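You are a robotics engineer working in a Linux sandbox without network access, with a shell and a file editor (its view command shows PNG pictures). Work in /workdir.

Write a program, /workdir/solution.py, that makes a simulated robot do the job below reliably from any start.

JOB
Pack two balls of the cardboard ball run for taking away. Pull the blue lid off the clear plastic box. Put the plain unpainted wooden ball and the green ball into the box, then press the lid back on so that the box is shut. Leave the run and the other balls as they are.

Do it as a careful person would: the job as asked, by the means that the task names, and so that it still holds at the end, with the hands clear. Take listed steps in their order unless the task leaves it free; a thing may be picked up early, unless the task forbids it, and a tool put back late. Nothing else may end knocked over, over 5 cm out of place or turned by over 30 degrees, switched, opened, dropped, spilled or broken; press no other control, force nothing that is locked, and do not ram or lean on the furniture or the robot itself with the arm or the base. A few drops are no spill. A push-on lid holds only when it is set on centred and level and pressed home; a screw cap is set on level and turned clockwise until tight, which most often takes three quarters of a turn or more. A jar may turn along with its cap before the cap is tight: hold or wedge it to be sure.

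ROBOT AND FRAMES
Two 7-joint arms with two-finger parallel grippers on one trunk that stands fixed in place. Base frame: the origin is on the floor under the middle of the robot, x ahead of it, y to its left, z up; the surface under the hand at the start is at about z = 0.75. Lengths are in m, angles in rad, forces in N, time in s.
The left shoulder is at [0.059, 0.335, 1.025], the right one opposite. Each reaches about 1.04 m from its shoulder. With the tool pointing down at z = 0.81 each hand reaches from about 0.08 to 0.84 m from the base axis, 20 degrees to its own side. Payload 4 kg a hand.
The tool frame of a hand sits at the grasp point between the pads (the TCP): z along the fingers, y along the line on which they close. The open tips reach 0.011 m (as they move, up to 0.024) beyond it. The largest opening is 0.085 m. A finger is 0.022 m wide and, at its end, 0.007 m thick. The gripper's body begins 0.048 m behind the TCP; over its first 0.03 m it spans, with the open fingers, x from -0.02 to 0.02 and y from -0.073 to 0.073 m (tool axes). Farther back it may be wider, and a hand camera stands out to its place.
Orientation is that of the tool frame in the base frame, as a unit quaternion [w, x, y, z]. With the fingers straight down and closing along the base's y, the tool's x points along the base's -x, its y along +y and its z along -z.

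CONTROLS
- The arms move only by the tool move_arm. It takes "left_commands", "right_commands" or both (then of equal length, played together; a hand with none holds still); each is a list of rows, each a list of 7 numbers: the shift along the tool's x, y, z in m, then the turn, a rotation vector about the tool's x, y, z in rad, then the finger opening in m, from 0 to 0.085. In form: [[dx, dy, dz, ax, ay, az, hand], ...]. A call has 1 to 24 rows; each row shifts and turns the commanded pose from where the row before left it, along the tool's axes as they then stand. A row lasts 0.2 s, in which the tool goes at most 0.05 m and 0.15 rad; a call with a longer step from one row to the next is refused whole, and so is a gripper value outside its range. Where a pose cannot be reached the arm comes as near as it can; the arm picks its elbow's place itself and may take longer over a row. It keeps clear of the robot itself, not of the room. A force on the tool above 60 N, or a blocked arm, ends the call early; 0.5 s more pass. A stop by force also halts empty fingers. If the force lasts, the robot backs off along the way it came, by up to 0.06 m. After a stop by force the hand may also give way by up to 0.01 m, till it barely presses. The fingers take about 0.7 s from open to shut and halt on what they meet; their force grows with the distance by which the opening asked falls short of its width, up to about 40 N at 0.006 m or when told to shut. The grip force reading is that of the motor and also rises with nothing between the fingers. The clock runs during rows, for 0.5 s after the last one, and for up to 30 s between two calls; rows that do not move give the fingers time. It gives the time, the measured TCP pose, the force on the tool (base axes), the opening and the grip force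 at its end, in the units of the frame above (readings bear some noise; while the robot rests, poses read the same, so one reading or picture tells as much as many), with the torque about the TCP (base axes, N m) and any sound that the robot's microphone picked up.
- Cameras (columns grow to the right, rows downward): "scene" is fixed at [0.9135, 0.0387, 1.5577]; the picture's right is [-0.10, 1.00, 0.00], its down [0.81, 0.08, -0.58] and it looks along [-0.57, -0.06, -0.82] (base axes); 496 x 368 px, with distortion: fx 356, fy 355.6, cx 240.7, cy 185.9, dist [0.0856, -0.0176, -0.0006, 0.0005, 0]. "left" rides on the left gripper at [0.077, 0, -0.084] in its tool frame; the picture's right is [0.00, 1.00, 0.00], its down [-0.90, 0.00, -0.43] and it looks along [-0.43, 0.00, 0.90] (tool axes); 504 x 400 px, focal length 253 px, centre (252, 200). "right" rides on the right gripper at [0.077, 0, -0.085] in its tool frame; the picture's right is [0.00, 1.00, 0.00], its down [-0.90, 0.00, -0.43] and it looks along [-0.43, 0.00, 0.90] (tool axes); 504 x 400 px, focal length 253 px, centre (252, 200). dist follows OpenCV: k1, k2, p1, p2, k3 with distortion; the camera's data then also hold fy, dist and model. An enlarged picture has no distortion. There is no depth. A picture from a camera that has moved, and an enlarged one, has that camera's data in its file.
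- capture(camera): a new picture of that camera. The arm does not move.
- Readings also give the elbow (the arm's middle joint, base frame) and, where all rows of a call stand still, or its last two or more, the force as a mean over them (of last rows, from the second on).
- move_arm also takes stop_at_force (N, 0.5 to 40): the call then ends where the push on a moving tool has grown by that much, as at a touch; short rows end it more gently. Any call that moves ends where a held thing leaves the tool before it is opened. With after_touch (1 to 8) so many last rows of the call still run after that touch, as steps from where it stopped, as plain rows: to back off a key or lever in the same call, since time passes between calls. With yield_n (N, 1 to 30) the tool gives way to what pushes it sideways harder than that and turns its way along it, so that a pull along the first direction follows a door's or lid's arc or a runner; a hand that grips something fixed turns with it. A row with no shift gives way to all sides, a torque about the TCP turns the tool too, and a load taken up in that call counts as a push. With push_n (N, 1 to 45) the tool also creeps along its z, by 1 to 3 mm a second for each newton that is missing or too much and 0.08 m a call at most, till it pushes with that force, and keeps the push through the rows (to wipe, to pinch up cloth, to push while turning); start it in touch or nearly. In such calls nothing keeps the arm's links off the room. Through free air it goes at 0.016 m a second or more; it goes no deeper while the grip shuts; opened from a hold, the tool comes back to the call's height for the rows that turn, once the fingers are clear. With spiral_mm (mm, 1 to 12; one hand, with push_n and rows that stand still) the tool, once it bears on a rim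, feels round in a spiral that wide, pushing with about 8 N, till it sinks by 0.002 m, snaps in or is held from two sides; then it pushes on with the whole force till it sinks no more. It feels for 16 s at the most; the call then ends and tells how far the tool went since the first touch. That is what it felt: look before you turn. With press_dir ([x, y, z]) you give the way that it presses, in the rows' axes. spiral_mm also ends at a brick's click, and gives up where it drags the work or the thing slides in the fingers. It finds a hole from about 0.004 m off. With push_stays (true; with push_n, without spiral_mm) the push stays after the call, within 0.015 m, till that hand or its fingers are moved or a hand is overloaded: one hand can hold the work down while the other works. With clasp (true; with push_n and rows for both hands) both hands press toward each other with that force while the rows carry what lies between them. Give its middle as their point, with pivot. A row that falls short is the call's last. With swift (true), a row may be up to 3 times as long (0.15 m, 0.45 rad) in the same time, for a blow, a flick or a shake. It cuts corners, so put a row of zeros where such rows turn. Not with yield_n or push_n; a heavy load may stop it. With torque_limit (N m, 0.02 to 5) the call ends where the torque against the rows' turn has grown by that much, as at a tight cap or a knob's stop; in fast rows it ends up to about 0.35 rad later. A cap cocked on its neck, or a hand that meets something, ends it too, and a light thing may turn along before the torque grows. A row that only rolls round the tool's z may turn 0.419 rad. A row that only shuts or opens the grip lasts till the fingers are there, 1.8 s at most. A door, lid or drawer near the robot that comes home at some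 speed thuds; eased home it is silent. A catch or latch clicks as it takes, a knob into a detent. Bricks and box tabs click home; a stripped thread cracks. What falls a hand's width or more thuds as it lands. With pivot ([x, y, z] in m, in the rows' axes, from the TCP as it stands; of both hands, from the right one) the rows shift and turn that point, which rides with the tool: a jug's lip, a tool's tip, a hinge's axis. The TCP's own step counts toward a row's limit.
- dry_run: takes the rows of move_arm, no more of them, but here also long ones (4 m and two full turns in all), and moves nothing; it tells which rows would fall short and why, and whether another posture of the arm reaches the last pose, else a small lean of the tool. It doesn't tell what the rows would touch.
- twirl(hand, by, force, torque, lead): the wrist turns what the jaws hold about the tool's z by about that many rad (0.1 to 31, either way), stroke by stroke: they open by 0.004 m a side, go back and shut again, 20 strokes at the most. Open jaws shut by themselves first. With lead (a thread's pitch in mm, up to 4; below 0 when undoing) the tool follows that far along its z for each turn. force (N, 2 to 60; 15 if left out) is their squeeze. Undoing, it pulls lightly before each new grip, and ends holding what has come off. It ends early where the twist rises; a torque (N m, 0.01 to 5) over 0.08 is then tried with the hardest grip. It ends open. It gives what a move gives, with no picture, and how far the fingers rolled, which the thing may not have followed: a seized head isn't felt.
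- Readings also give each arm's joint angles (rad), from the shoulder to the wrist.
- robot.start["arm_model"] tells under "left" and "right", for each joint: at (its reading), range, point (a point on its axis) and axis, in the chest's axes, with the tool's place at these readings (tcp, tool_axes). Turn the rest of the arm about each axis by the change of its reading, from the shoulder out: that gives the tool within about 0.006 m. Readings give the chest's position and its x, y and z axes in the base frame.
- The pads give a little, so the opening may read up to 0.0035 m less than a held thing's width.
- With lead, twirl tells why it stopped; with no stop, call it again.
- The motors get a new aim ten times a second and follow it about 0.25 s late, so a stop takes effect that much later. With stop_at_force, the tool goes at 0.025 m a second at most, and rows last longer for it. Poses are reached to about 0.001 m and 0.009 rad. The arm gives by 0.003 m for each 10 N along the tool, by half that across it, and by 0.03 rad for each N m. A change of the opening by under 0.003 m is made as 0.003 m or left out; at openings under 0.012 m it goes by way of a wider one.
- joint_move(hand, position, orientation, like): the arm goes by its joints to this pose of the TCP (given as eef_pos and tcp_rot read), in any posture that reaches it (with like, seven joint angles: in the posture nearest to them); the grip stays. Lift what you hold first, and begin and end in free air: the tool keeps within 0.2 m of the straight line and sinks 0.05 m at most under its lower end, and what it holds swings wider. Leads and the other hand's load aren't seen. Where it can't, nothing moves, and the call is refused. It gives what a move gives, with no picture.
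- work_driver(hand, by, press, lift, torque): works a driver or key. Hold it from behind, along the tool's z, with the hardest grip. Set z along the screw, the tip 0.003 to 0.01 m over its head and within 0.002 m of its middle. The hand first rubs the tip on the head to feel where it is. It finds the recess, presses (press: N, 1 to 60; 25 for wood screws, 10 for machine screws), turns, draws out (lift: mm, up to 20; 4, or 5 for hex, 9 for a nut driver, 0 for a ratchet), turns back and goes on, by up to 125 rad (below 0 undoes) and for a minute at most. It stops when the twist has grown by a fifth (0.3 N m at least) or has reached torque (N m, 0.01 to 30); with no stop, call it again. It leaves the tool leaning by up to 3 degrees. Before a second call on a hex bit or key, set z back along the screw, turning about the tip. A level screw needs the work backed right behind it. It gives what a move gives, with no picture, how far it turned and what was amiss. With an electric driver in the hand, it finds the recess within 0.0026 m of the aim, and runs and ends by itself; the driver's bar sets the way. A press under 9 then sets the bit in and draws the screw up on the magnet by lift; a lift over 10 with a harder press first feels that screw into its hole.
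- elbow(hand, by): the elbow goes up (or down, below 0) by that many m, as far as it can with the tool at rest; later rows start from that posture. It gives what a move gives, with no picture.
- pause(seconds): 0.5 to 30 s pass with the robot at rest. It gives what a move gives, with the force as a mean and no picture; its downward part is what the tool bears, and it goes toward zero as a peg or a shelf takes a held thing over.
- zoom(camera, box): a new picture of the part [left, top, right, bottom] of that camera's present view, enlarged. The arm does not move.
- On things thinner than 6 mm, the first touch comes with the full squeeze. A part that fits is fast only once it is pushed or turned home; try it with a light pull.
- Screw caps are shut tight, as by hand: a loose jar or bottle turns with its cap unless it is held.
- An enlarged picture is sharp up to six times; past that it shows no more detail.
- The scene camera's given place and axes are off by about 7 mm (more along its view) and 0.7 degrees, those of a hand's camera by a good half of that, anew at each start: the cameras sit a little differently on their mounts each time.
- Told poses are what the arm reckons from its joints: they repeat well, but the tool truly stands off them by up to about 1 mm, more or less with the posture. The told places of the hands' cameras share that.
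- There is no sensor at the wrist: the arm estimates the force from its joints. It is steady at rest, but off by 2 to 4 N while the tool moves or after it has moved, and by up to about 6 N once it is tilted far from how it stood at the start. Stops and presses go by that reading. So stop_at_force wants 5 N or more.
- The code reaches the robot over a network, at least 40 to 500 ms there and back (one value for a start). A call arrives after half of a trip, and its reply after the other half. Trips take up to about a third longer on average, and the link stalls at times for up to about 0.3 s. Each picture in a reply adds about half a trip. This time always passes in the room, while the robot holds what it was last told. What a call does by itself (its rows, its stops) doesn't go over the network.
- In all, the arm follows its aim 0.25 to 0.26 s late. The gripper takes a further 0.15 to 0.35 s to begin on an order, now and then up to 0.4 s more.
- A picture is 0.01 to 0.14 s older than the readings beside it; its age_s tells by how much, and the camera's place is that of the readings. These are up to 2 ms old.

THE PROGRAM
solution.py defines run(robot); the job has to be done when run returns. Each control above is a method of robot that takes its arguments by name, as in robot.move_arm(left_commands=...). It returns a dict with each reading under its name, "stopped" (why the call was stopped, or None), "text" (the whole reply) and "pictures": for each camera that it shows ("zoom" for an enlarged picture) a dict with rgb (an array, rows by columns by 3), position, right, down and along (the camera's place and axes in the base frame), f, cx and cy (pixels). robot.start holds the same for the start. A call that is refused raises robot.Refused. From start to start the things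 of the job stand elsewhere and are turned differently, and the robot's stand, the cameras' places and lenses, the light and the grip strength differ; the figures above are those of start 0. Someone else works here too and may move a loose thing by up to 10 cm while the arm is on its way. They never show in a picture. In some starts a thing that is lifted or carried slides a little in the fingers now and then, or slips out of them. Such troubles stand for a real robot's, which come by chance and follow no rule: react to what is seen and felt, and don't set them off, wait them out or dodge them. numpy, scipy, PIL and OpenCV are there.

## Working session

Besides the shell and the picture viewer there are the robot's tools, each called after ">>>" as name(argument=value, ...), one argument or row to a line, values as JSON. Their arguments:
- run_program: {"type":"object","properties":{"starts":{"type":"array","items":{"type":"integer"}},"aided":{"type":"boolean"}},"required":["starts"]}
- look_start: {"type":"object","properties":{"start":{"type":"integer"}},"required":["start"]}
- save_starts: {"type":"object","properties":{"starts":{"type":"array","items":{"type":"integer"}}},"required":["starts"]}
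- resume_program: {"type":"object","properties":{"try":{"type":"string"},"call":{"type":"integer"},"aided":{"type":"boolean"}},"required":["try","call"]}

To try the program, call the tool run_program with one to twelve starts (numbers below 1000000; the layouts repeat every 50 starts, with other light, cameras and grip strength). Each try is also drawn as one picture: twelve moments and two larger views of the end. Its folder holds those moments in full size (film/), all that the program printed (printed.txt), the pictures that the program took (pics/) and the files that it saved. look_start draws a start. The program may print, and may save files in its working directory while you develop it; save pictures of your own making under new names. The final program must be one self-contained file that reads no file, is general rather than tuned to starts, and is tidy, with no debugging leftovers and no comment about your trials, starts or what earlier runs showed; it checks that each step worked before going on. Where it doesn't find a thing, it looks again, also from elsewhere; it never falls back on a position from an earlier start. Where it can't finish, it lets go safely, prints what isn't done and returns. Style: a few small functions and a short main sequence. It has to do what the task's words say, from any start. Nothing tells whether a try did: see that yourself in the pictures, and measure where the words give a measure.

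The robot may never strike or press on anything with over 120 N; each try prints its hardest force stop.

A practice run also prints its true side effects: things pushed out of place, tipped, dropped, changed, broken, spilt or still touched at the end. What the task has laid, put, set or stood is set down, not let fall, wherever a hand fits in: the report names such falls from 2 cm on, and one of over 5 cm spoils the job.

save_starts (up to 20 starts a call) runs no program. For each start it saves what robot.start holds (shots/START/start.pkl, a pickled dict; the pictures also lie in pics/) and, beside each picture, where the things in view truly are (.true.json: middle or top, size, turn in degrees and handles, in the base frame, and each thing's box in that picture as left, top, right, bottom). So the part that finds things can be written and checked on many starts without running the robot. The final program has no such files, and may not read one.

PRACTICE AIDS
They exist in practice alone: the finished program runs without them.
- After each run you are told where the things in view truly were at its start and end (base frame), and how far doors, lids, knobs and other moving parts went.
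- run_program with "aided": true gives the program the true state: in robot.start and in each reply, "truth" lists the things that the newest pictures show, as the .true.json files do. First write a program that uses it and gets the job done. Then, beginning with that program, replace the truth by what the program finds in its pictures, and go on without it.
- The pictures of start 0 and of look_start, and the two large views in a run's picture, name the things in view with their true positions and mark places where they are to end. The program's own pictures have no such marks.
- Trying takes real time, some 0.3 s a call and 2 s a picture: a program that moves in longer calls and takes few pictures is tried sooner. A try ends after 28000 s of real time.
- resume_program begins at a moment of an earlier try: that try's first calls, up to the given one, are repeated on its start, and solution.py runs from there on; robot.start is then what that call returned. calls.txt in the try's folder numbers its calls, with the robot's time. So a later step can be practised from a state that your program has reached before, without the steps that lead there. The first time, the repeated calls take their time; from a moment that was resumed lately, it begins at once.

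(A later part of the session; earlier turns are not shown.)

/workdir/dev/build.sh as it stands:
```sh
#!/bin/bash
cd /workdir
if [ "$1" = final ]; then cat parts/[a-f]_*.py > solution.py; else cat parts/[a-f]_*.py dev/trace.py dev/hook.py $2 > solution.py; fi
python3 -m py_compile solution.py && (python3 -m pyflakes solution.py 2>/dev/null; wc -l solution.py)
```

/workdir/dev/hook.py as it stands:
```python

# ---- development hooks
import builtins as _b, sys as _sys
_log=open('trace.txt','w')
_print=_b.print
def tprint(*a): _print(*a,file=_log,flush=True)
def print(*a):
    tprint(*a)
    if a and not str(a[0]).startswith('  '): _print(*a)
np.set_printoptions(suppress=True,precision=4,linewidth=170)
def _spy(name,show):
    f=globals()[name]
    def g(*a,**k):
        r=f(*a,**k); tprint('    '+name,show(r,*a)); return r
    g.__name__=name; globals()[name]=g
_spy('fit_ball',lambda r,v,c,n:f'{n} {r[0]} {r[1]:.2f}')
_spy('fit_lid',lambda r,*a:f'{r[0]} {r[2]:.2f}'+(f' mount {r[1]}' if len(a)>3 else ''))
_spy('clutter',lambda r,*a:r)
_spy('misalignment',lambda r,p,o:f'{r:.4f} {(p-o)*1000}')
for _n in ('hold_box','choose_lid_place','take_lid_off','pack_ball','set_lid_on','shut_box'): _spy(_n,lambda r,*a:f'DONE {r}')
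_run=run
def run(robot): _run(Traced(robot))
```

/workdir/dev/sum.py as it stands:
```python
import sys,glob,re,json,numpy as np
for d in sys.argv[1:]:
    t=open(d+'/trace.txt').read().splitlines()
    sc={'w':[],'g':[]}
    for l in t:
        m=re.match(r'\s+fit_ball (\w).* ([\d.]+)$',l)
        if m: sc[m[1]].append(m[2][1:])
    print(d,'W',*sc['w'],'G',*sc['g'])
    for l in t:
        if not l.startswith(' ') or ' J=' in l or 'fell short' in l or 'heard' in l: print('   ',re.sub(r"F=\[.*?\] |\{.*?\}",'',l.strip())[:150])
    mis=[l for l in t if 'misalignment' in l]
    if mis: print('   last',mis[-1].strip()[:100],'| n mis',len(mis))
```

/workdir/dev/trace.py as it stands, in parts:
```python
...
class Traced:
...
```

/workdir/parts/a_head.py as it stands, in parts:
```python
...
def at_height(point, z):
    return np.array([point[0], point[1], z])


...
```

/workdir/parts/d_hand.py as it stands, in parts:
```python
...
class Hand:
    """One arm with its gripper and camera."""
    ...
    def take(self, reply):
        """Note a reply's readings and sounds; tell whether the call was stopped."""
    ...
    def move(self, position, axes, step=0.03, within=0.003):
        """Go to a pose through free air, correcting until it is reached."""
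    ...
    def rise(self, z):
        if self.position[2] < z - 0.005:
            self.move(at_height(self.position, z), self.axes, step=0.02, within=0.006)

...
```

>>> run_program(
  starts=[0,1,3,4,5,6],
  aided=false,
)

```text
start 0: the program ran to its end; ended at 208 s after 154 calls; force stops 0; side effects: none; picture: runs/023_start0/film.png
truly, at the start (base frame, m): stock box middle [0.45, -0.1, 0.78], turned -90.0 degrees; wooden ball middle [0.724, 0.007, 0.778], turned -90.0 degrees; green ball middle [0.465, 0.065, 0.759], turned -75.0 degrees; lid middle [0.45, -0.1, 0.809], turned -90.0 degrees; space key middle [0.625, 0.304, 0.854], slid to -0.0 (shut 0.0, open 0.002); left arrow key middle [0.661, 0.253, 0.854], slid to -0.0 (shut 0.0, open 0.002); alt key middle [0.589, 0.356, 0.854], slid to -0.0 (shut 0.0, open 0.002); up arrow key middle [0.673, 0.236, 0.854], slid to -0.0 (shut 0.0, open 0.002); fn key middle [0.577, 0.373, 0.854], slid to -0.0 (shut 0.0, open 0.002); down arrow key middle [0.685, 0.219, 0.854], slid to -0.0 (shut 0.0, open 0.002); N key middle [0.652, 0.306, 0.854], slid to -0.0 (shut 0.0, open 0.002); B key middle [0.642, 0.319, 0.854], slid to -0.0 (shut 0.0, open 0.002); M key middle [0.661, 0.292, 0.854], slid to -0.0 (shut 0.0, open 0.002); V key middle [0.633, 0.333, 0.854], slid to -0.0 (shut 0.0, open 0.002); ctrl key middle [0.565, 0.39, 0.854], slid to -0.0 (shut 0.0, open 0.002); comma key middle [0.671, 0.278, 0.854], slid to -0.0 (shut 0.0, open 0.002)
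truly, at the end (base frame, m): stock box middle [0.451, -0.099, 0.78], turned -90.0 degrees; wooden ball middle [0.453, -0.072, 0.763], turned -85.0 degrees; green ball middle [0.452, -0.112, 0.763], turned -51.0 degrees; lid middle [0.451, -0.099, 0.809], turned -90.0 degrees; craft stick middle [0.495, -0.5, 0.751], turned -78.0 degrees; cardboard ball run middle [0.808, -0.22, 0.855], turned -90.0 degrees; blue ball middle [0.558, -0.595, 0.769], turned 90.0 degrees; ball dish middle [0.545, -0.6, 0.768], turned -90.0 degrees; yellow ball middle [0.532, -0.606, 0.769], turned -90.0 degrees; right arrow key middle [0.696, 0.202, 0.854], slid to -0.0 (shut 0.0, open 0.002); down arrow key middle [0.685, 0.219, 0.854], slid to -0.0 (shut 0.0, open 0.002); red ball middle [0.55, -0.613, 0.769], turned 90.0 degrees; up arrow key middle [0.673, 0.236, 0.854], slid to -0.0 (shut 0.0, open 0.002); left arrow key middle [0.661, 0.253, 0.854], slid to -0.0 (shut 0.0, open 0.002); carrying handle middle [0.627, 0.242, 0.793], turned to 0.0 degrees (shut 0.0, open 90.0); right shift key middle [0.708, 0.225, 0.854], slid to -0.0 (shut 0.0, open 0.002)
truly, parts that move: space key slides from 0 (shut) to 2 (open) mm: -0 at the start, -0 to -0 on the way, -0 at the end; left arrow key slides from 0 (shut) to 2 (open) mm: -0 at the start, -0 to -0 on the way, -0 at the end; alt key slides from 0 (shut) to 2 (open) mm: -0 at the start, -0 to -0 on the way, -0 at the end; up arrow key slides from 0 (shut) to 2 (open) mm: -0 at the start, -0 to -0 on the way, -0 at the end; fn key slides from 0 (shut) to 2 (open) mm: -0 at the start, -0 to -0 on the way, -0 at the end; down arrow key slides from 0 (shut) to 2 (open) mm: -0 at the start, -0 to -0 on the way, -0 at the end; N key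 slides from 0 (shut) to 2 (open) mm: -0 at the start, -0 to -0 on the way, -0 at the end; B key slides from 0 (shut) to 2 (open) mm: -0 at the start, -0 to -0 on the way, -0 at the end
take_lid_off: the left hand lost what it held
shut_box: the left hand lost what it held
Both balls are in the box and it is shut.

start 1: the program ran to its end; ended at 209 s after 135 calls; force stops 0; side effects: none; picture: runs/023_start1/film.png
truly, at the start (base frame, m): stock box middle [0.5, -0.05, 0.78], turned -90.0 degrees; wooden ball middle [0.774, 0.058, 0.778], turned -90.0 degrees; green ball middle [0.519, 0.133, 0.759], turned 59.0 degrees; lid middle [0.5, -0.05, 0.809], turned -90.0 degrees; space key middle [0.675, 0.355, 0.854], slid to -0.0 (shut 0.0, open 0.002); left arrow key middle [0.711, 0.303, 0.854], slid to -0.0 (shut 0.0, open 0.002); up arrow key middle [0.723, 0.286, 0.854], slid to -0.0 (shut 0.0, open 0.002); fn key middle [0.627, 0.423, 0.854], slid to -0.0 (shut 0.0, open 0.002); down arrow key middle [0.734, 0.269, 0.854], slid to -0.0 (shut 0.0, open 0.002); ctrl key middle [0.615, 0.44, 0.854], slid to -0.0 (shut 0.0, open 0.002); right arrow key middle [0.746, 0.252, 0.854], slid to -0.0 (shut 0.0, open 0.002); carrying handle middle [0.677, 0.292, 0.793], turned to 0.0 degrees (shut 0.0, open 90.0); N key middle [0.702, 0.356, 0.854], slid to -0.0 (shut 0.0, open 0.002); M key middle [0.711, 0.342, 0.854], slid to -0.0 (shut 0.0, open 0.002); comma key middle [0.721, 0.328, 0.854], slid to -0.0 (shut 0.0, open 0.002); full stop key middle [0.73, 0.315, 0.854], slid to -0.0 (shut 0.0, open 0.002)
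truly, at the end (base frame, m): stock box middle [0.5, -0.049, 0.78], turned -90.0 degrees; wooden ball middle [0.501, -0.02, 0.763], turned -95.0 degrees; green ball middle [0.501, -0.059, 0.763], turned 73.0 degrees; lid middle [0.5, -0.049, 0.811], turned -90.0 degrees; craft stick middle [0.545, -0.45, 0.751], turned -78.0 degrees; cardboard ball run middle [0.858, -0.17, 0.855], turned -90.0 degrees; blue ball middle [0.608, -0.545, 0.769], turned 90.0 degrees; right arrow key middle [0.746, 0.252, 0.854], slid to -0.0 (shut 0.0, open 0.002); ball dish middle [0.595, -0.55, 0.768], turned -90.0 degrees; down arrow key middle [0.734, 0.269, 0.854], slid to -0.0 (shut 0.0, open 0.002); up arrow key middle [0.723, 0.286, 0.854], slid to -0.0 (shut 0.0, open 0.002); left arrow key middle [0.711, 0.303, 0.854], slid to -0.0 (shut 0.0, open 0.002); carrying handle middle [0.677, 0.292, 0.793], turned to 0.0 degrees (shut 0.0, open 90.0); right shift key middle [0.758, 0.275, 0.854], slid to -0.0 (shut 0.0, open 0.002); slash key middle [0.74, 0.301, 0.854], slid to -0.0 (shut 0.0, open 0.002)
truly, parts that move: space key slides from 0 (shut) to 2 (open) mm: -0 at the start, -0 to -0 on the way, -0 at the end; left arrow key slides from 0 (shut) to 2 (open) mm: -0 at the start, -0 to -0 on the way, -0 at the end; up arrow key slides from 0 (shut) to 2 (open) mm: -0 at the start, -0 to -0 on the way, -0 at the end; fn key slides from 0 (shut) to 2 (open) mm: -0 at the start, -0 to -0 on the way, -0 at the end; down arrow key slides from 0 (shut) to 2 (open) mm: -0 at the start, -0 to -0 on the way, -0 at the end; ctrl key slides from 0 (shut) to 2 (open) mm: -0 at the start, -0 to -0 on the way, -0 at the end; right arrow key slides from 0 (shut) to 2 (open) mm: -0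 at the start, -0 to -0 on the way, -0 at the end; carrying handle turns from 0 (shut) to 90 (open) degrees: 0 at the start, 0 to 0 on the way, 0 at the end
Both balls are in the box and it is shut.

start 3: the program ran to its end; ended at 201 s after 136 calls; force stops 0; side effects: none; picture: runs/023_start3/film.png
truly, at the start (base frame, m): stock box middle [0.45, -0.1, 0.78], turned -90.0 degrees; wooden ball middle [0.724, 0.007, 0.778], turned -90.0 degrees; green ball middle [0.581, 0.002, 0.759], turned -89.0 degrees; lid middle [0.45, -0.1, 0.809], turned -90.0 degrees; left arrow key middle [0.661, 0.253, 0.854], slid to -0.0 (shut 0.0, open 0.002); up arrow key middle [0.673, 0.236, 0.854], slid to -0.0 (shut 0.0, open 0.002); down arrow key middle [0.685, 0.219, 0.854], slid to -0.0 (shut 0.0, open 0.002); right arrow key middle [0.696, 0.202, 0.854], slid to -0.0 (shut 0.0, open 0.002); space key middle [0.625, 0.304, 0.854], slid to -0.0 (shut 0.0, open 0.002); carrying handle middle [0.627, 0.242, 0.793], turned to 0.0 degrees (shut 0.0, open 90.0); full stop key middle [0.68, 0.265, 0.854], slid to -0.0 (shut 0.0, open 0.002); comma key middle [0.671, 0.278, 0.854], slid to -0.0 (shut 0.0, open 0.002); slash key middle [0.69, 0.251, 0.854], slid to -0.0 (shut 0.0, open 0.002); M key middle [0.661, 0.292, 0.854], slid to -0.0 (shut 0.0, open 0.002); N key middle [0.652, 0.306, 0.854], slid to -0.0 (shut 0.0, open 0.002); right shift key middle [0.708, 0.225, 0.854], slid to -0.0 (shut 0.0, open 0.002)
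truly, at the end (base frame, m): stock box middle [0.45, -0.1, 0.78], turned -90.0 degrees; wooden ball middle [0.451, -0.072, 0.763], turned -88.0 degrees; green ball middle [0.45, -0.111, 0.763], turned -67.0 degrees; lid middle [0.45, -0.1, 0.809], turned -90.0 degrees; craft stick middle [0.495, -0.5, 0.751], turned -78.0 degrees; cardboard ball run middle [0.808, -0.22, 0.855], turned -90.0 degrees; blue ball middle [0.558, -0.595, 0.769], turned 90.0 degrees; ball dish middle [0.545, -0.6, 0.768], turned -90.0 degrees; yellow ball middle [0.532, -0.606, 0.769], turned -90.0 degrees; right arrow key middle [0.696, 0.202, 0.854], slid to -0.0 (shut 0.0, open 0.002); down arrow key middle [0.685, 0.219, 0.854], slid to -0.0 (shut 0.0, open 0.002); red ball middle [0.55, -0.613, 0.769], turned 90.0 degrees; up arrow key middle [0.673, 0.236, 0.854], slid to -0.0 (shut 0.0, open 0.002); left arrow key middle [0.661, 0.253, 0.854], slid to -0.0 (shut 0.0, open 0.002); carrying handle middle [0.627, 0.242, 0.793], turned to 0.0 degrees (shut 0.0, open 90.0); right shift key middle [0.708, 0.225, 0.854], slid to -0.0 (shut 0.0, open 0.002)
truly, parts that move: left arrow key slides from 0 (shut) to 2 (open) mm: -0 at the start, -0 to -0 on the way, -0 at the end; up arrow key slides from 0 (shut) to 2 (open) mm: -0 at the start, -0 to -0 on the way, -0 at the end; down arrow key slides from 0 (shut) to 2 (open) mm: -0 at the start, -0 to -0 on the way, -0 at the end; right arrow key slides from 0 (shut) to 2 (open) mm: -0 at the start, -0 to -0 on the way, -0 at the end; space key slides from 0 (shut) to 2 (open) mm: -0 at the start, -0 to -0 on the way, -0 at the end; carrying handle turns from 0 (shut) to 90 (open) degrees: 0 at the start, 0 to 0 on the way, 0 at the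 end; full stop key slides from 0 (shut) to 2 (open) mm: -0 at the start, -0 to -0 on the way, -0 at the end; comma key slides from 0 (shut) to 2 (open) mm: -0 at the start, -0 to -0 on the way, -0 at the end
Both balls are in the box and it is shut.

start 4: the program ran to its end; ended at 240 s after 140 calls; force stops 0; side effects: none; picture: runs/023_start4/film.png
truly, at the start (base frame, m): stock box middle [0.45, -0.1, 0.78], turned -90.0 degrees; wooden ball middle [0.724, 0.008, 0.778], turned -90.0 degrees; green ball middle [0.525, 0.023, 0.759], turned -18.0 degrees; lid middle [0.45, -0.1, 0.809], turned -90.0 degrees; left arrow key middle [0.661, 0.253, 0.854], slid to -0.0 (shut 0.0, open 0.002); up arrow key middle [0.673, 0.236, 0.854], slid to -0.0 (shut 0.0, open 0.002); down arrow key middle [0.684, 0.219, 0.854], slid to -0.0 (shut 0.0, open 0.002); space key middle [0.625, 0.305, 0.854], slid to -0.0 (shut 0.0, open 0.002); right arrow key middle [0.696, 0.202, 0.854], slid to -0.0 (shut 0.0, open 0.002); comma key middle [0.671, 0.278, 0.854], slid to -0.0 (shut 0.0, open 0.002); full stop key middle [0.68, 0.265, 0.854], slid to -0.0 (shut 0.0, open 0.002); M key middle [0.661, 0.292, 0.854], slid to -0.0 (shut 0.0, open 0.002); slash key middle [0.69, 0.251, 0.854], slid to -0.0 (shut 0.0, open 0.002); alt key middle [0.589, 0.356, 0.854], slid to -0.0 (shut 0.0, open 0.002); N key middle [0.652, 0.306, 0.854], slid to -0.0 (shut 0.0, open 0.002); B key middle [0.642, 0.319, 0.854], slid to -0.0 (shut 0.0, open 0.002)
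truly, at the end (base frame, m): stock box middle [0.451, -0.1, 0.78], turned -90.0 degrees; wooden ball middle [0.453, -0.073, 0.763], turned -91.0 degrees; green ball middle [0.452, -0.112, 0.763], turned -9.0 degrees; lid middle [0.451, -0.1, 0.809], turned -90.0 degrees; cardboard ball run middle [0.807, -0.219, 0.855], turned -90.0 degrees; right arrow key middle [0.696, 0.202, 0.854], slid to -0.0 (shut 0.0, open 0.002); down arrow key middle [0.684, 0.219, 0.854], slid to -0.0 (shut 0.0, open 0.002); up arrow key middle [0.673, 0.236, 0.854], slid to -0.0 (shut 0.0, open 0.002); left arrow key middle [0.661, 0.253, 0.854], slid to -0.0 (shut 0.0, open 0.002); carrying handle middle [0.627, 0.242, 0.793], turned to 0.0 degrees (shut 0.0, open 90.0); right shift key middle [0.708, 0.225, 0.854], slid to -0.0 (shut 0.0, open 0.002)
truly, parts that move: left arrow key slides from 0 (shut) to 2 (open) mm: -0 at the start, -0 to -0 on the way, -0 at the end; up arrow key slides from 0 (shut) to 2 (open) mm: -0 at the start, -0 to -0 on the way, -0 at the end; down arrow key slides from 0 (shut) to 2 (open) mm: -0 at the start, -0 to -0 on the way, -0 at the end; space key slides from 0 (shut) to 2 (open) mm: -0 at the start, -0 to -0 on the way, -0 at the end; right arrow key slides from 0 (shut) to 2 (open) mm: -0 at the start, -0 to -0 on the way, -0 at the end; comma key slides from 0 (shut) to 2 (open) mm: -0 at the start, -0 to -0 on the way, -0 at the end; full stop key slides from 0 (shut) to 2 (open) mm: -0 at the start, -0 to -0 on the way, -0 at the end; M key slides from 0 (shut) to 2 (open) mm: -0 at the start, -0 to -0 on the way, -0 at the end
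Both balls are in the box and it is shut.

start 5: the program ran to its end; ended at 223 s after 139 calls; force stops 0; side effects: none; picture: runs/023_start5/film.png
truly, at the start (base frame, m): stock box middle [0.45, -0.15, 0.78], turned -90.0 degrees; wooden ball middle [0.724, -0.043, 0.778], turned -90.0 degrees; green ball middle [0.55, -0.028, 0.759], turned -47.0 degrees; lid middle [0.45, -0.15, 0.809], turned -90.0 degrees; space key middle [0.625, 0.254, 0.854], slid to -0.0 (shut 0.0, open 0.002); left arrow key middle [0.661, 0.203, 0.854], slid to -0.0 (shut 0.0, open 0.002); alt key middle [0.589, 0.306, 0.854], slid to -0.0 (shut 0.0, open 0.002); up arrow key middle [0.673, 0.186, 0.854], slid to -0.0 (shut 0.0, open 0.002); fn key middle [0.577, 0.323, 0.854], slid to -0.0 (shut 0.0, open 0.002); B key middle [0.642, 0.269, 0.854], slid to -0.0 (shut 0.0, open 0.002); down arrow key middle [0.684, 0.169, 0.854], slid to -0.0 (shut 0.0, open 0.002); N key middle [0.652, 0.256, 0.854], slid to -0.0 (shut 0.0, open 0.002); V key middle [0.633, 0.283, 0.854], slid to -0.0 (shut 0.0, open 0.002); ctrl key middle [0.565, 0.34, 0.854], slid to -0.0 (shut 0.0, open 0.002); M key middle [0.661, 0.242, 0.854], slid to -0.0 (shut 0.0, open 0.002); C key middle [0.623, 0.296, 0.854], slid to -0.0 (shut 0.0, open 0.002)
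truly, at the end (base frame, m): stock box middle [0.45, -0.15, 0.78], turned -90.0 degrees; wooden ball middle [0.452, -0.122, 0.763], turned -91.0 degrees; green ball middle [0.453, -0.164, 0.763], turned -20.0 degrees; lid middle [0.45, -0.15, 0.809], turned -90.0 degrees; craft stick middle [0.495, -0.55, 0.751], turned -78.0 degrees; cardboard ball run middle [0.808, -0.27, 0.855], turned -90.0 degrees; right arrow key middle [0.696, 0.152, 0.854], slid to -0.0 (shut 0.0, open 0.002); down arrow key middle [0.684, 0.169, 0.854], slid to -0.0 (shut 0.0, open 0.002); up arrow key middle [0.673, 0.186, 0.854], slid to -0.0 (shut 0.0, open 0.002); left arrow key middle [0.661, 0.203, 0.854], slid to -0.0 (shut 0.0, open 0.002); carrying handle middle [0.627, 0.192, 0.793], turned to 0.0 degrees (shut 0.0, open 90.0); right shift key middle [0.708, 0.175, 0.854], slid to -0.0 (shut 0.0, open 0.002)
truly, parts that move: space key slides from 0 (shut) to 2 (open) mm: -0 at the start, -0 to -0 on the way, -0 at the end; left arrow key slides from 0 (shut) to 2 (open) mm: -0 at the start, -0 to -0 on the way, -0 at the end; alt key slides from 0 (shut) to 2 (open) mm: -0 at the start, -0 to -0 on the way, -0 at the end; up arrow key slides from 0 (shut) to 2 (open) mm: -0 at the start, -0 to -0 on the way, -0 at the end; fn key slides from 0 (shut) to 2 (open) mm: -0 at the start, -0 to -0 on the way, -0 at the end; B key slides from 0 (shut) to 2 (open) mm: -0 at the start, -0 to -0 on the way, -0 at the end; down arrow key slides from 0 (shut) to 2 (open) mm: -0 at the start, -0 to -0 on the way, -0 at the end; N key slides from 0 (shut) to 2 (open) mm: -0 at the start, -0 to -0 on the way, -0 at the end
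Both balls are in the box and it is shut.

start 6: the program ran to its end; ended at 197 s after 136 calls; force stops 0; side effects: none; picture: runs/023_start6/film.png
truly, at the start (base frame, m): stock box middle [0.45, -0.1, 0.78], turned -90.0 degrees; wooden ball middle [0.724, 0.007, 0.778], turned -90.0 degrees; green ball middle [0.624, -0.066, 0.759], turned 17.0 degrees; lid middle [0.45, -0.1, 0.809], turned -90.0 degrees; space key middle [0.625, 0.304, 0.854], slid to -0.0 (shut 0.0, open 0.002); left arrow key middle [0.661, 0.253, 0.854], slid to -0.0 (shut 0.0, open 0.002); alt key middle [0.589, 0.356, 0.854], slid to -0.0 (shut 0.0, open 0.002); up arrow key middle [0.673, 0.236, 0.854], slid to -0.0 (shut 0.0, open 0.002); fn key middle [0.577, 0.373, 0.854], slid to -0.0 (shut 0.0, open 0.002); down arrow key middle [0.685, 0.219, 0.854], slid to -0.0 (shut 0.0, open 0.002); N key middle [0.652, 0.306, 0.854], slid to -0.0 (shut 0.0, open 0.002); B key middle [0.642, 0.319, 0.854], slid to -0.0 (shut 0.0, open 0.002); M key middle [0.661, 0.292, 0.854], slid to -0.0 (shut 0.0, open 0.002); V key middle [0.633, 0.333, 0.854], slid to -0.0 (shut 0.0, open 0.002); ctrl key middle [0.565, 0.39, 0.854], slid to -0.0 (shut 0.0, open 0.002); comma key middle [0.671, 0.278, 0.854], slid to -0.0 (shut 0.0, open 0.002)
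truly, at the end (base frame, m): stock box middle [0.451, -0.1, 0.78], turned -90.0 degrees; wooden ball middle [0.452, -0.073, 0.763], turned -86.0 degrees; green ball middle [0.452, -0.113, 0.763], turned 43.0 degrees; lid middle [0.451, -0.1, 0.809], turned -90.0 degrees; craft stick middle [0.495, -0.5, 0.751], turned -78.0 degrees; cardboard ball run middle [0.808, -0.22, 0.855], turned -90.0 degrees; blue ball middle [0.558, -0.595, 0.769], turned 90.0 degrees; right arrow key middle [0.696, 0.202, 0.854], slid to -0.0 (shut 0.0, open 0.002); ball dish middle [0.545, -0.6, 0.768], turned -90.0 degrees; yellow ball middle [0.532, -0.606, 0.769], turned -90.0 degrees; down arrow key middle [0.685, 0.219, 0.854], slid to -0.0 (shut 0.0, open 0.002); red ball middle [0.55, -0.613, 0.769], turned 90.0 degrees; up arrow key middle [0.673, 0.236, 0.854], slid to -0.0 (shut 0.0, open 0.002); left arrow key middle [0.661, 0.253, 0.854], slid to -0.0 (shut 0.0, open 0.002); carrying handle middle [0.627, 0.242, 0.793], turned to 0.0 degrees (shut 0.0, open 90.0); right shift key middle [0.708, 0.225, 0.854], slid to -0.0 (shut 0.0, open 0.002)
truly, parts that move: space key slides from 0 (shut) to 2 (open) mm: -0 at the start, -0 to -0 on the way, -0 at the end; left arrow key slides from 0 (shut) to 2 (open) mm: -0 at the start, -0 to -0 on the way, -0 at the end; alt key slides from 0 (shut) to 2 (open) mm: -0 at the start, -0 to -0 on the way, -0 at the end; up arrow key slides from 0 (shut) to 2 (open) mm: -0 at the start, -0 to -0 on the way, -0 at the end; fn key slides from 0 (shut) to 2 (open) mm: -0 at the start, -0 to -0 on the way, -0 at the end; down arrow key slides from 0 (shut) to 2 (open) mm: -0 at the start, -0 to -0 on the way, -0 at the end; N key slides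 from 0 (shut) to 2 (open) mm: -0 at the start, -0 to -0 on the way, -0 at the end; B key slides from 0 (shut) to 2 (open) mm: -0 at the start, -0 to -0 on the way, -0 at the end
Both balls are in the box and it is shut.
```

```bash
cd /workdir; python3 dev/sum.py runs/023_*; tail -42 runs/023_start1/trace.txt | cut -c1-220
```

```text
runs/023_start0 W .55 .84 .90 .91 G .97 .97 .96
    #1 t=1.8 l [0.4302, 0.2501, 1.1003] w=0.0853    J=[-0.43, 0.24, -0.82, 1.49, 0.18, 1.49, 2.75]
    #2 t=2.9 r [0.4302, -0.2203, 1.1002] w=0.0853    J=[-0.35, 0.26, -0.84, 1.47, 0.19, 1.49, 2.66]
    #33 t=50.9 l [0.4082, -0.0962, 0.8635] w=0.0120   ['heard: pop']
    take_lid_off: the left hand lost what it held
    shut_box: the left hand lost what it held
    #146 t=198.0 l [0.4518, -0.0976, 0.8372] w=0.0000   ['heard: snap']
    Both balls are in the box and it is shut.
   last misalignment 0.0002 [ 0.2304 -0.0915 -0.0039  0.4538  0.2543  1.7942] | n mis 11
runs/023_start1 W .87 .90 .89 G .97 .97 .96
    #1 t=1.9 l [0.4298, 0.2501, 1.1004] w=0.0850    J=[-0.43, 0.23, -0.82, 1.49, 0.17, 1.48, 2.75]
    #2 t=3.6 r [0.4297, -0.2204, 1.1004] w=0.0850    J=[-0.34, 0.26, -0.82, 1.47, 0.19, 1.49, 2.66]
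    #34 t=59.5 l [0.4565, -0.0481, 0.8655] w=0.0121   ['heard: pop']
    #126 t=196.0 l [0.4998, -0.0452, 0.8393] w=0.0000  row 11 (left hand): the force on the tool changed by as much as was asked; the  ['heard: snap']
    Both balls are in the box and it is shut.
   last misalignment 0.0002 [ 0.2358  0.2454  1.1787 -0.271  -0.1759 -0.783 ] | n mis 9
runs/023_start3 W .86 .88 .89 G .98 .97 .96
    #1 t=2.3 l [0.4295, 0.2506, 1.1007] w=0.0851    J=[-0.42, 0.23, -0.79, 1.5, 0.16, 1.48, 2.76]
    #2 t=3.9 r [0.4302, -0.2198, 1.1004] w=0.0851    J=[-0.33, 0.26, -0.81, 1.47, 0.19, 1.5, 2.66]
    #35 t=55.8 l [0.4075, -0.0966, 0.8629] w=0.0119   ['heard: pop']
    #128 t=191.0 l [0.4502, -0.0962, 0.8373] w=0.0000   ['heard: snap']
    Both balls are in the box and it is shut.
   last misalignment 0.0004 [ 0.2568 -0.3768  0.0062 -0.0729  0.1144  0.0529] | n mis 9
runs/023_start4 W .82 .90 .91 G .97 .97 .96
    #1 t=2.3 l [0.4299, 0.2504, 1.1006] w=0.0853    J=[-0.42, 0.24, -0.81, 1.49, 0.17, 1.49, 2.75]
    #2 t=9.5 r [0.4302, -0.22, 1.1] w=0.0853    J=[-0.34, 0.26, -0.82, 1.47, 0.19, 1.49, 2.66]
    #37 t=71.0 l [0.4071, -0.0955, 0.8651] w=0.0119   ['heard: pop']
    #132 t=228.5 l [0.4515, -0.0972, 0.8365] w=0.0000   ['heard: snap']
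    Both balls are in the box and it is shut.
   last misalignment 0.0002 [ 0.2329  0.0688  0.0009 -0.1643 -0.2194 -1.4786] | n mis 11
runs/023_start5 W .86 .92 .91 G .97 .97 .96
    #1 t=2.3 l [0.4301, 0.2504, 1.0995] w=0.0851    J=[-0.42, 0.23, -0.8, 1.49, 0.17, 1.48, 2.75]
    #2 t=4.7 r [0.4302, -0.2193, 1.1003] w=0.0851    J=[-0.34, 0.26, -0.83, 1.47, 0.19, 1.5, 2.65]
    #35 t=62.6 l [0.4079, -0.1453, 0.8661] w=0.0120   ['heard: pop']
    #131 t=212.1 l [0.4526, -0.1479, 0.8377] w=0.0000   ['heard: snap']
    Both balls are in the box and it is shut.
   last misalignment 0.0002 [ 0.1836  0.1675 -0.0592  0.1151 -0.073   0.2488] | n mis 11
runs/023_start6 W .86 .88 .88 G .97 .97 .96
    #1 t=1.8 l [0.4296, 0.2503, 1.1007] w=0.0853    J=[-0.42, 0.23, -0.81, 1.49, 0.17, 1.49, 2.75]
    #2 t=3.5 r [0.43, -0.2201, 1.1001] w=0.0853    J=[-0.34, 0.26, -0.83, 1.47, 0.19, 1.49, 2.66]
    #33 t=52.4 l [0.4083, -0.0958, 0.863] w=0.0120   ['heard: pop']
    #128 t=186.3 l [0.452, -0.098, 0.8372] w=0.0000   ['heard: snap']
    Both balls are in the box and it is shut.
   last misalignment 0.0002 [ 0.0979 -0.1837  0.0282 -0.5837 -0.8862  0.8115] | n mis 11
  #103 t=161.7 l [0.3766, 0.0673, 0.8084] F=[1, 0, 1] w=0.0281 {'stop_at_force': 10}  
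  #104 t=163.8 l [0.3772, 0.066, 0.797] F=[1, 0, 2] w=0.0281 {'stop_at_force': 6} row 5 (left hand): the force on the tool changed by as much as was asked; the c 
  #105 t=165.2 l [0.3773, 0.0671, 0.7975] F=[1, -1, 2] w=0.0121   
  #106 t=169.3 l [0.3772, 0.0668, 0.878] F=[0, -1, 0] w=0.0121 {'stop_at_force': 10}  
  #107 t=171.4 l [0.5007, 0.0507, 0.8774] F=[1, 0, 0] w=0.0121   
  #108 t=172.9 l [0.5007, 0.0396, 0.8648] F=[1, 0, 0] w=0.0121 {'stop_at_force': 10}  
  #110 PIC right right
    fit_lid [ 0.5003 -0.0373  0.8441  0.0124  0.0055  1.5634] 0.52
    misalignment 0.0113 [ 0.5502 11.328  26.5768  9.4743  2.9642 -2.7562]
  #111 t=176.2 l [0.4998, 0.0277, 0.8647] F=[0, 1, 0] w=0.0121 {'stop_at_force': 6}  
  #113 PIC right right
    fit_lid [ 0.4997 -0.0489  0.8437  0.0032  0.0047  1.5636] 0.49
    misalignment 0.0003 [-0.0549 -0.2966 26.1058  0.3132  2.1533 -2.5833]
  #114 t=179.5 l [0.4994, 0.0288, 0.8524] F=[1, 0, 2] w=0.0121 {'stop_at_force': 6}  
  #116 PIC right right
    fit_lid [ 0.4991 -0.0483  0.8317  0.0014  0.0048  1.5623] 0.68
    misalignment 0.0006 [-0.6004  0.3012 14.1244 -1.4875  2.3125 -3.8905]
  #117 t=182.9 l [0.4999, 0.0286, 0.8413] F=[1, 0, 1] w=0.0121 {'stop_at_force': 6}  
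  #119 PIC right right
    fit_lid [ 0.5003 -0.0484  0.8209  0.003   0.007   1.5682] 0.65
    misalignment 0.0006 [0.5925 0.1813 3.3715 0.1036 4.4794 2.0611]
  #120 t=185.6 l [0.5001, 0.0285, 0.8417] F=[1, 0, 1] w=0.0281   
  #121 t=187.3 l [0.5001, 0.0282, 0.9121] F=[0, -1, 1] w=0.0281   
    set_lid_on DONE None
  #123 PIC right right
    fit_lid [ 0.5    -0.0484  0.8187  0.0026  0.0024  1.5653] 0.68
    misalignment 0.0002 [ 0.2346  0.1419  1.1773 -0.3456 -0.1224 -0.8549]
  #124 t=190.0 l [0.5, -0.0454, 0.8986] F=[0, 0, 1] w=0.0000   
  #125 t=193.1 l [0.4999, -0.0453, 0.8437] F=[0, 0, 2] w=0.0000 {'stop_at_force': 10}  
  #126 t=196.0 l [0.4998, -0.0452, 0.8393] F=[0, 0, 2] w=0.0000 {'stop_at_force': 5} row 11 (left hand): the force on the tool changed by as much as was asked; the  ['heard: snap']
  #127 t=198.7 l [0.5001, -0.0457, 0.8388] F=[-6, 6, 24] w=0.0000 {'push_n': 25}  
  #128 t=200.1 l [0.5004, -0.0454, 0.8859] F=[0, 0, 0] w=0.0000   
  #129 t=201.0 l [0.5, -0.0458, 0.8995] F=[0, 0, 0] w=0.0000   
  #131 PIC right right
    fit_lid [ 0.5    -0.0483  0.8187  0.0027  0.0023  1.5654] 0.68
    misalignment 0.0002 [ 0.2358  0.2454  1.1787 -0.271  -0.1759 -0.783 ]
    shut_box DONE None
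Both balls are in the box and it is shut.
  #132 t=203.7 r [0.4999, -0.101, 0.7719] F=[-2, 1, 0] w=0.0850   
  #133 t=205.4 r [0.4993, -0.167, 0.7956] F=[-1, 1, 0] w=0.0850   
  #134 t=207.3 r [0.4991, -0.1671, 0.9006] F=[-1, 1, 0] w=0.0850   
  #135 t=209.3 l [0.5002, -0.0457, 1.0103] F=[0, 0, 0] w=0.0000   
```

```bash
cd /workdir; for s in 0 3 4 5 6; do echo == $s; grep -B4 -A3 push_n runs/023_start$s/trace.txt | cut -c1-200; done; ls runs/023_start1 runs/023_start1/film
```

```text
== 0
    misalignment 0.0003 [ 0.3255  0.0981  1.189  -0.3923  0.5022  2.6047]
  #143 t=189.4 l [0.4514, -0.0965, 0.8995] F=[0, 0, -2] w=0.0000   
  #144 t=192.3 l [0.4516, -0.0969, 0.8448] F=[-1, 0, 1] w=0.0000 {'stop_at_force': 10}  
  #145 t=195.4 l [0.4515, -0.0969, 0.8389] F=[-1, 0, 2] w=0.0000 {'stop_at_force': 5} row 13 (left hand): the force on the tool changed by as much as was asked; the  
  #146 t=198.0 l [0.4518, -0.0976, 0.8372] F=[-6, 6, 24] w=0.0000 {'push_n': 25}  ['heard: snap']
  #147 t=199.3 l [0.4519, -0.0968, 0.8848] F=[-1, 2, -1] w=0.0000   
  #148 t=200.1 l [0.4517, -0.0978, 0.9] F=[0, 1, -1] w=0.0000   
  #150 PIC right right
== 3
    misalignment 0.0004 [-0.0178 -0.441   1.1944 -0.3505  0.2797 -2.5582]
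  #125 t=182.3 l [0.4492, -0.0951, 0.8998] F=[-1, 0, -2] w=0.0000   
  #126 t=185.3 l [0.4484, -0.0945, 0.8429] F=[-1, -1, 1] w=0.0000 {'stop_at_force': 10}  
  #127 t=188.3 l [0.4501, -0.096, 0.8389] F=[-1, -2, 1] w=0.0000 {'stop_at_force': 5} row 12 (left hand): the force on the tool changed by as much as was asked; the  
  #128 t=191.0 l [0.4502, -0.0962, 0.8373] F=[-6, 4, 25] w=0.0000 {'push_n': 25}  ['heard: snap']
  #129 t=192.4 l [0.45, -0.0961, 0.8843] F=[-1, 0, -2] w=0.0000   
  #130 t=193.2 l [0.4504, -0.0964, 0.9001] F=[-1, -2, -2] w=0.0000   
  #132 PIC right right
== 4
    misalignment 0.0001 [-0.0647 -0.0126  1.1982  0.0509 -0.038  -1.7396]
  #129 t=218.9 l [0.451, -0.0965, 0.899] F=[0, 1, 1] w=0.0000   
  #130 t=222.1 l [0.4507, -0.0963, 0.8438] F=[1, 0, 1] w=0.0000 {'stop_at_force': 10}  
  #131 t=225.7 l [0.4517, -0.097, 0.8384] F=[0, 0, 1] w=0.0000 {'stop_at_force': 5} row 14 (left hand): the force on the tool changed by as much as was asked; the  
  #132 t=228.5 l [0.4515, -0.0972, 0.8365] F=[-3, 5, 26] w=0.0000 {'push_n': 25}  ['heard: snap']
  #133 t=230.1 l [0.4509, -0.0957, 0.8849] F=[2, 0, 0] w=0.0000   
  #134 t=231.1 l [0.4517, -0.0986, 0.8995] F=[2, 1, 0] w=0.0000   
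  #136 PIC right right
== 5
    misalignment 0.0001 [ 0.0202 -0.0079  1.1828 -0.0126  0.4978  1.5076]
  #128 t=202.8 l [0.4507, -0.1469, 0.8991] F=[-1, 1, -1] w=0.0000   
  #129 t=206.0 l [0.4523, -0.1472, 0.8451] F=[-2, 1, 0] w=0.0000 {'stop_at_force': 10}  
  #130 t=209.3 l [0.4521, -0.1469, 0.8392] F=[-2, 1, 0] w=0.0000 {'stop_at_force': 5} row 13 (left hand): the force on the tool changed by as much as was asked; the  
  #131 t=212.1 l [0.4526, -0.1479, 0.8377] F=[-6, 8, 25] w=0.0000 {'push_n': 25}  ['heard: snap']
  #132 t=213.6 l [0.452, -0.1473, 0.8822] F=[-2, 0, -2] w=0.0000   
  #133 t=214.6 l [0.4519, -0.148, 0.8998] F=[-2, 1, -1] w=0.0000   
  #135 PIC right right
== 6
    misalignment 0.0002 [ 0.2184  0.127   1.1963 -0.1601  0.7429 -0.4198]
  #125 t=178.2 l [0.4514, -0.0967, 0.8994] F=[-2, 2, 2] w=0.0000   
  #126 t=181.2 l [0.4514, -0.0972, 0.8437] F=[-1, 1, 0] w=0.0000 {'stop_at_force': 10}  
  #127 t=183.7 l [0.451, -0.0971, 0.8389] F=[0, 1, 2] w=0.0000 {'stop_at_force': 5} row 10 (left hand): the force on the tool changed by as much as was asked; the  
  #128 t=186.3 l [0.452, -0.098, 0.8372] F=[-7, 6, 24] w=0.0000 {'push_n': 25}  ['heard: snap']
  #129 t=187.7 l [0.451, -0.0967, 0.8852] F=[-2, 0, -1] w=0.0000   
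  #130 t=188.5 l [0.4523, -0.0976, 0.8998] F=[-1, 1, 0] w=0.0000   
  #132 PIC right right
runs/023_start1:
calls.txt
data
film
film.png
pics
printed.txt
solution.py
trace.txt

runs/023_start1/film:
00_0s.png
01_23s.png
02_35s.png
03_53s.png
04_70s.png
05_84s.png
06_101s.png
07_113s.png
08_133s.png
09_162s.png
10_181s.png
11_209s.png
```

```bash
cd /workdir; cat runs/023_start1/calls.txt | tail -14 | cut -c1-200; cat dev/e12.py; cat runs/022_start13/trace.txt | cut -c1-200
```

```text
122 188.4 s pause
123 188.6 s capture
124 190.0 s move_arm
125 193.1 s move_arm
126 196.0 s move_arm
127 198.7 s move_arm
128 200.1 s move_arm
129 201.0 s move_arm
130 202.2 s pause
131 202.3 s capture
132 203.7 s move_arm
133 205.4 s move_arm
134 207.3 s move_arm
135 209.3 s move_arm

def run(robot):
    robot=Traced(robot)
    left=Hand(robot,'left'); left.opening=0
    def show():
        t=[t for t in robot.capture(camera='right')['truth'] if t['name']=='lid']
        _print(np.round(left.position,4),left.sounds,[(q['centre'],q['tilt']) for q in t])
    R=left.axes
    left.move(at_height(left.position,0.843),R); show()
    left.feel(at_height(left.position,0.832),R,force=5,step=0.0008); show()
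    left.play([np.zeros(6)]*10,push_n=25); show()
    left.rise(0.87); show()
      TRUE stock box [0.45, -0.15, 0.78] -90.0 0
      TRUE wooden ball [0.452, -0.122, 0.763] -87.0 58
      TRUE green ball [0.449, -0.162, 0.763] -85.0 7
      TRUE lid [0.45, -0.15, 0.811] -90.0 0
  #1 t=236.0 l [0.4507, -0.1469, 0.8431] F=[0, 0, 2] w=0.0000   
  #2 PIC right right
  #3 t=239.8 l [0.4507, -0.1471, 0.8388] F=[-1, 0, 3] w=0.0000 {'stop_at_force': 5} row 11 (left hand): the force on the tool changed by as much as was asked; the  
  #4 PIC right right
  #5 t=243.4 l [0.4513, -0.1473, 0.8371] F=[-4, 6, 26] w=0.0000 {'push_n': 25}  ['heard: snap']
      TRUE lid [0.45, -0.15, 0.809] -90.0 0
  #6 PIC right right
  #7 t=245.4 l [0.4511, -0.1469, 0.8537] F=[-2, -1, 1] w=0.0000   
  #8 t=246.5 l [0.4511, -0.1468, 0.87] F=[0, -1, 1] w=0.0000   
  #9 PIC right right
```

```bash
cd /workdir; cat > dev/e13.py <<'E'

def run(robot):
    robot=Traced(robot)
    left=Hand(robot,'left'); left.opening=0
    def show(tag):
        r=robot.capture(camera='right')
        t=[t for t in r['truth'] if t['name']=='lid']
        _print(tag,np.round(left.position,4),left.sounds,[(q['centre'],q['tilt']) for q in t])
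    R=left.axes
    left.move(at_height(left.position,0.8405),R,within=0.0005); show('start')
    for k in range(22):
        r=robot.move_arm(left_commands=[[0,0,0.0002,0,0,0,0]]*2+[[0,0,0,0,0,0,0]]*3)
        left.take(r)
        _print(k,np.round(left.position,4),np.round(r['left_ft_force'],1),left.sounds)
        if r['left_ft_force'][2]>30: break
    show('end')
    left.rise(0.87); show('up')
E
dev/build.sh dev dev/e13.py
```

```text
794 solution.py
```

>>> resume_program(
  try="023_start1",
  call=125,
  aided=true,
)

```text
start 1: the program ran to its end; ended at 234 s after 29 calls; force stops 0; side effects: stock box is still touched; picture: runs/024_start1/film.png
truly, at the start (base frame, m): stock box middle [0.5, -0.05, 0.78], turned -90.0 degrees; wooden ball middle [0.774, 0.058, 0.778], turned -90.0 degrees; green ball middle [0.519, 0.133, 0.759], turned 59.0 degrees; lid middle [0.5, -0.05, 0.809], turned -90.0 degrees; space key middle [0.675, 0.355, 0.854], slid to -0.0 (shut 0.0, open 0.002); left arrow key middle [0.711, 0.303, 0.854], slid to -0.0 (shut 0.0, open 0.002); up arrow key middle [0.723, 0.286, 0.854], slid to -0.0 (shut 0.0, open 0.002); fn key middle [0.627, 0.423, 0.854], slid to -0.0 (shut 0.0, open 0.002); down arrow key middle [0.734, 0.269, 0.854], slid to -0.0 (shut 0.0, open 0.002); ctrl key middle [0.615, 0.44, 0.854], slid to -0.0 (shut 0.0, open 0.002); right arrow key middle [0.746, 0.252, 0.854], slid to -0.0 (shut 0.0, open 0.002); carrying handle middle [0.677, 0.292, 0.793], turned to 0.0 degrees (shut 0.0, open 90.0); N key middle [0.702, 0.356, 0.854], slid to -0.0 (shut 0.0, open 0.002); M key middle [0.711, 0.342, 0.854], slid to -0.0 (shut 0.0, open 0.002); comma key middle [0.721, 0.328, 0.854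], slid to -0.0 (shut 0.0, open 0.002); full stop key middle [0.73, 0.315, 0.854], slid to -0.0 (shut 0.0, open 0.002)
truly, at the end (base frame, m): stock box middle [0.5, -0.049, 0.78], turned -90.0 degrees; wooden ball middle [0.501, -0.02, 0.763], turned -92.0 degrees; green ball middle [0.501, -0.059, 0.763], turned 73.0 degrees; lid middle [0.5, -0.049, 0.809], turned -90.0 degrees; cardboard ball run middle [0.858, -0.17, 0.855], turned -90.0 degrees; right arrow key middle [0.746, 0.252, 0.854], slid to -0.0 (shut 0.0, open 0.002); carrying handle middle [0.677, 0.292, 0.793], turned to 0.0 degrees (shut 0.0, open 90.0); down arrow key middle [0.734, 0.269, 0.854], slid to -0.0 (shut 0.0, open 0.002); up arrow key middle [0.723, 0.286, 0.854], slid to -0.0 (shut 0.0, open 0.002); left arrow key middle [0.711, 0.303, 0.854], slid to -0.0 (shut 0.0, open 0.002); right shift key middle [0.758, 0.275, 0.854], slid to -0.0 (shut 0.0, open 0.002); slash key middle [0.74, 0.301, 0.854], slid to -0.0 (shut 0.0, open 0.002); full stop key middle [0.73, 0.315, 0.854], slid to -0.0 (shut 0.0, open 0.002); enter key middle [0.779, 0.285, 0.854], slid to -0.0 (shut 0.0, open 0.002); comma key middle [0.721, 0.328, 0.854], slid to -0.0 (shut 0.0, open 0.002); space key middle [0.675, 0.355, 0.854], slid to -0.0 (shut 0.0, open 0.002)
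truly, parts that move: space key slides from 0 (shut) to 2 (open) mm: -0 at the start, -0 to -0 on the way, -0 at the end; left arrow key slides from 0 (shut) to 2 (open) mm: -0 at the start, -0 to -0 on the way, -0 at the end; up arrow key slides from 0 (shut) to 2 (open) mm: -0 at the start, -0 to -0 on the way, -0 at the end; fn key slides from 0 (shut) to 2 (open) mm: -0 at the start, -0 to -0 on the way, -0 at the end; down arrow key slides from 0 (shut) to 2 (open) mm: -0 at the start, -0 to -0 on the way, -0 at the end; ctrl key slides from 0 (shut) to 2 (open) mm: -0 at the start, -0 to -0 on the way, -0 at the end; right arrow key slides from 0 (shut) to 2 (open) mm: -0 at the start, -0 to -0 on the way, -0 at the end; carrying handle turns from 0 (shut) to 90 (open) degrees: 0 at the start, 0 to 0 on the way, 0 at the end
start [ 0.5001 -0.0454  0.8403]  [([0.5, -0.049, 0.811], 0)]
0 [ 0.5    -0.0457  0.8394] [0.2 0.2 1.8] 
1 [ 0.5001 -0.0457  0.8394] [0.1 0.2 1.7] 
2 [ 0.5001 -0.0457  0.8394] [0.3 0.4 1.8] 
3 [ 0.4995 -0.0458  0.8392] [0.5 0.5 4.2] 
4 [ 0.4995 -0.0459  0.8392] [0.6 0.3 4.2] 
5 [ 0.4995 -0.0459  0.8392] [0.6 0.6 4.1] 
6 [ 0.4996 -0.0461  0.8391] [0.2 1.  5.7] 
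7 [ 0.4997 -0.0462  0.8391] [0.6 0.6 5.6] 
8 [ 0.4997 -0.0461  0.839 ] [0.3 0.  6.9] 
9 [ 0.4998 -0.046   0.839 ] [0.4 0.3 6.9] 
10 [ 0.4998 -0.0459  0.839 ] [0.5 0.4 7. ] 
11 [ 0.5001 -0.0462  0.8389] [-0.3  1.5  8.6] 
12 [ 0.5001 -0.0462  0.8389] [-0.2  1.6  8.7] 
13 [ 0.5001 -0.0463  0.8391] [-0.1  1.4  8.8] 
14 [ 0.4999 -0.0462  0.8391] [0.9 0.8 9.9] 
15 [ 0.4998 -0.0462  0.8391] [1.  0.7 9.9] 
16 [ 0.5    -0.0462  0.839 ] [-0.4  1.5 11.5] 
17 [ 0.5001 -0.0462  0.839 ] [-0.4  1.4 11.4] 
18 [ 0.5002 -0.0462  0.839 ] [-0.3  1.4 11.3] 
19 [ 0.5    -0.0459  0.838 ] [ 0.3  1.2 11.5] heard: snap
20 [ 0.4999 -0.0459  0.838 ] [ 0.4  1.4 11.8] heard: snap
21 [ 0.4999 -0.0459  0.838 ] [ 0.3  1.3 11.6] heard: snap
end [ 0.4999 -0.0459  0.838 ] heard: snap [([0.5, -0.05, 0.809], 0)]
up [ 0.5    -0.0465  0.8695] heard: snap [([0.5, -0.049, 0.809], 0)]
```

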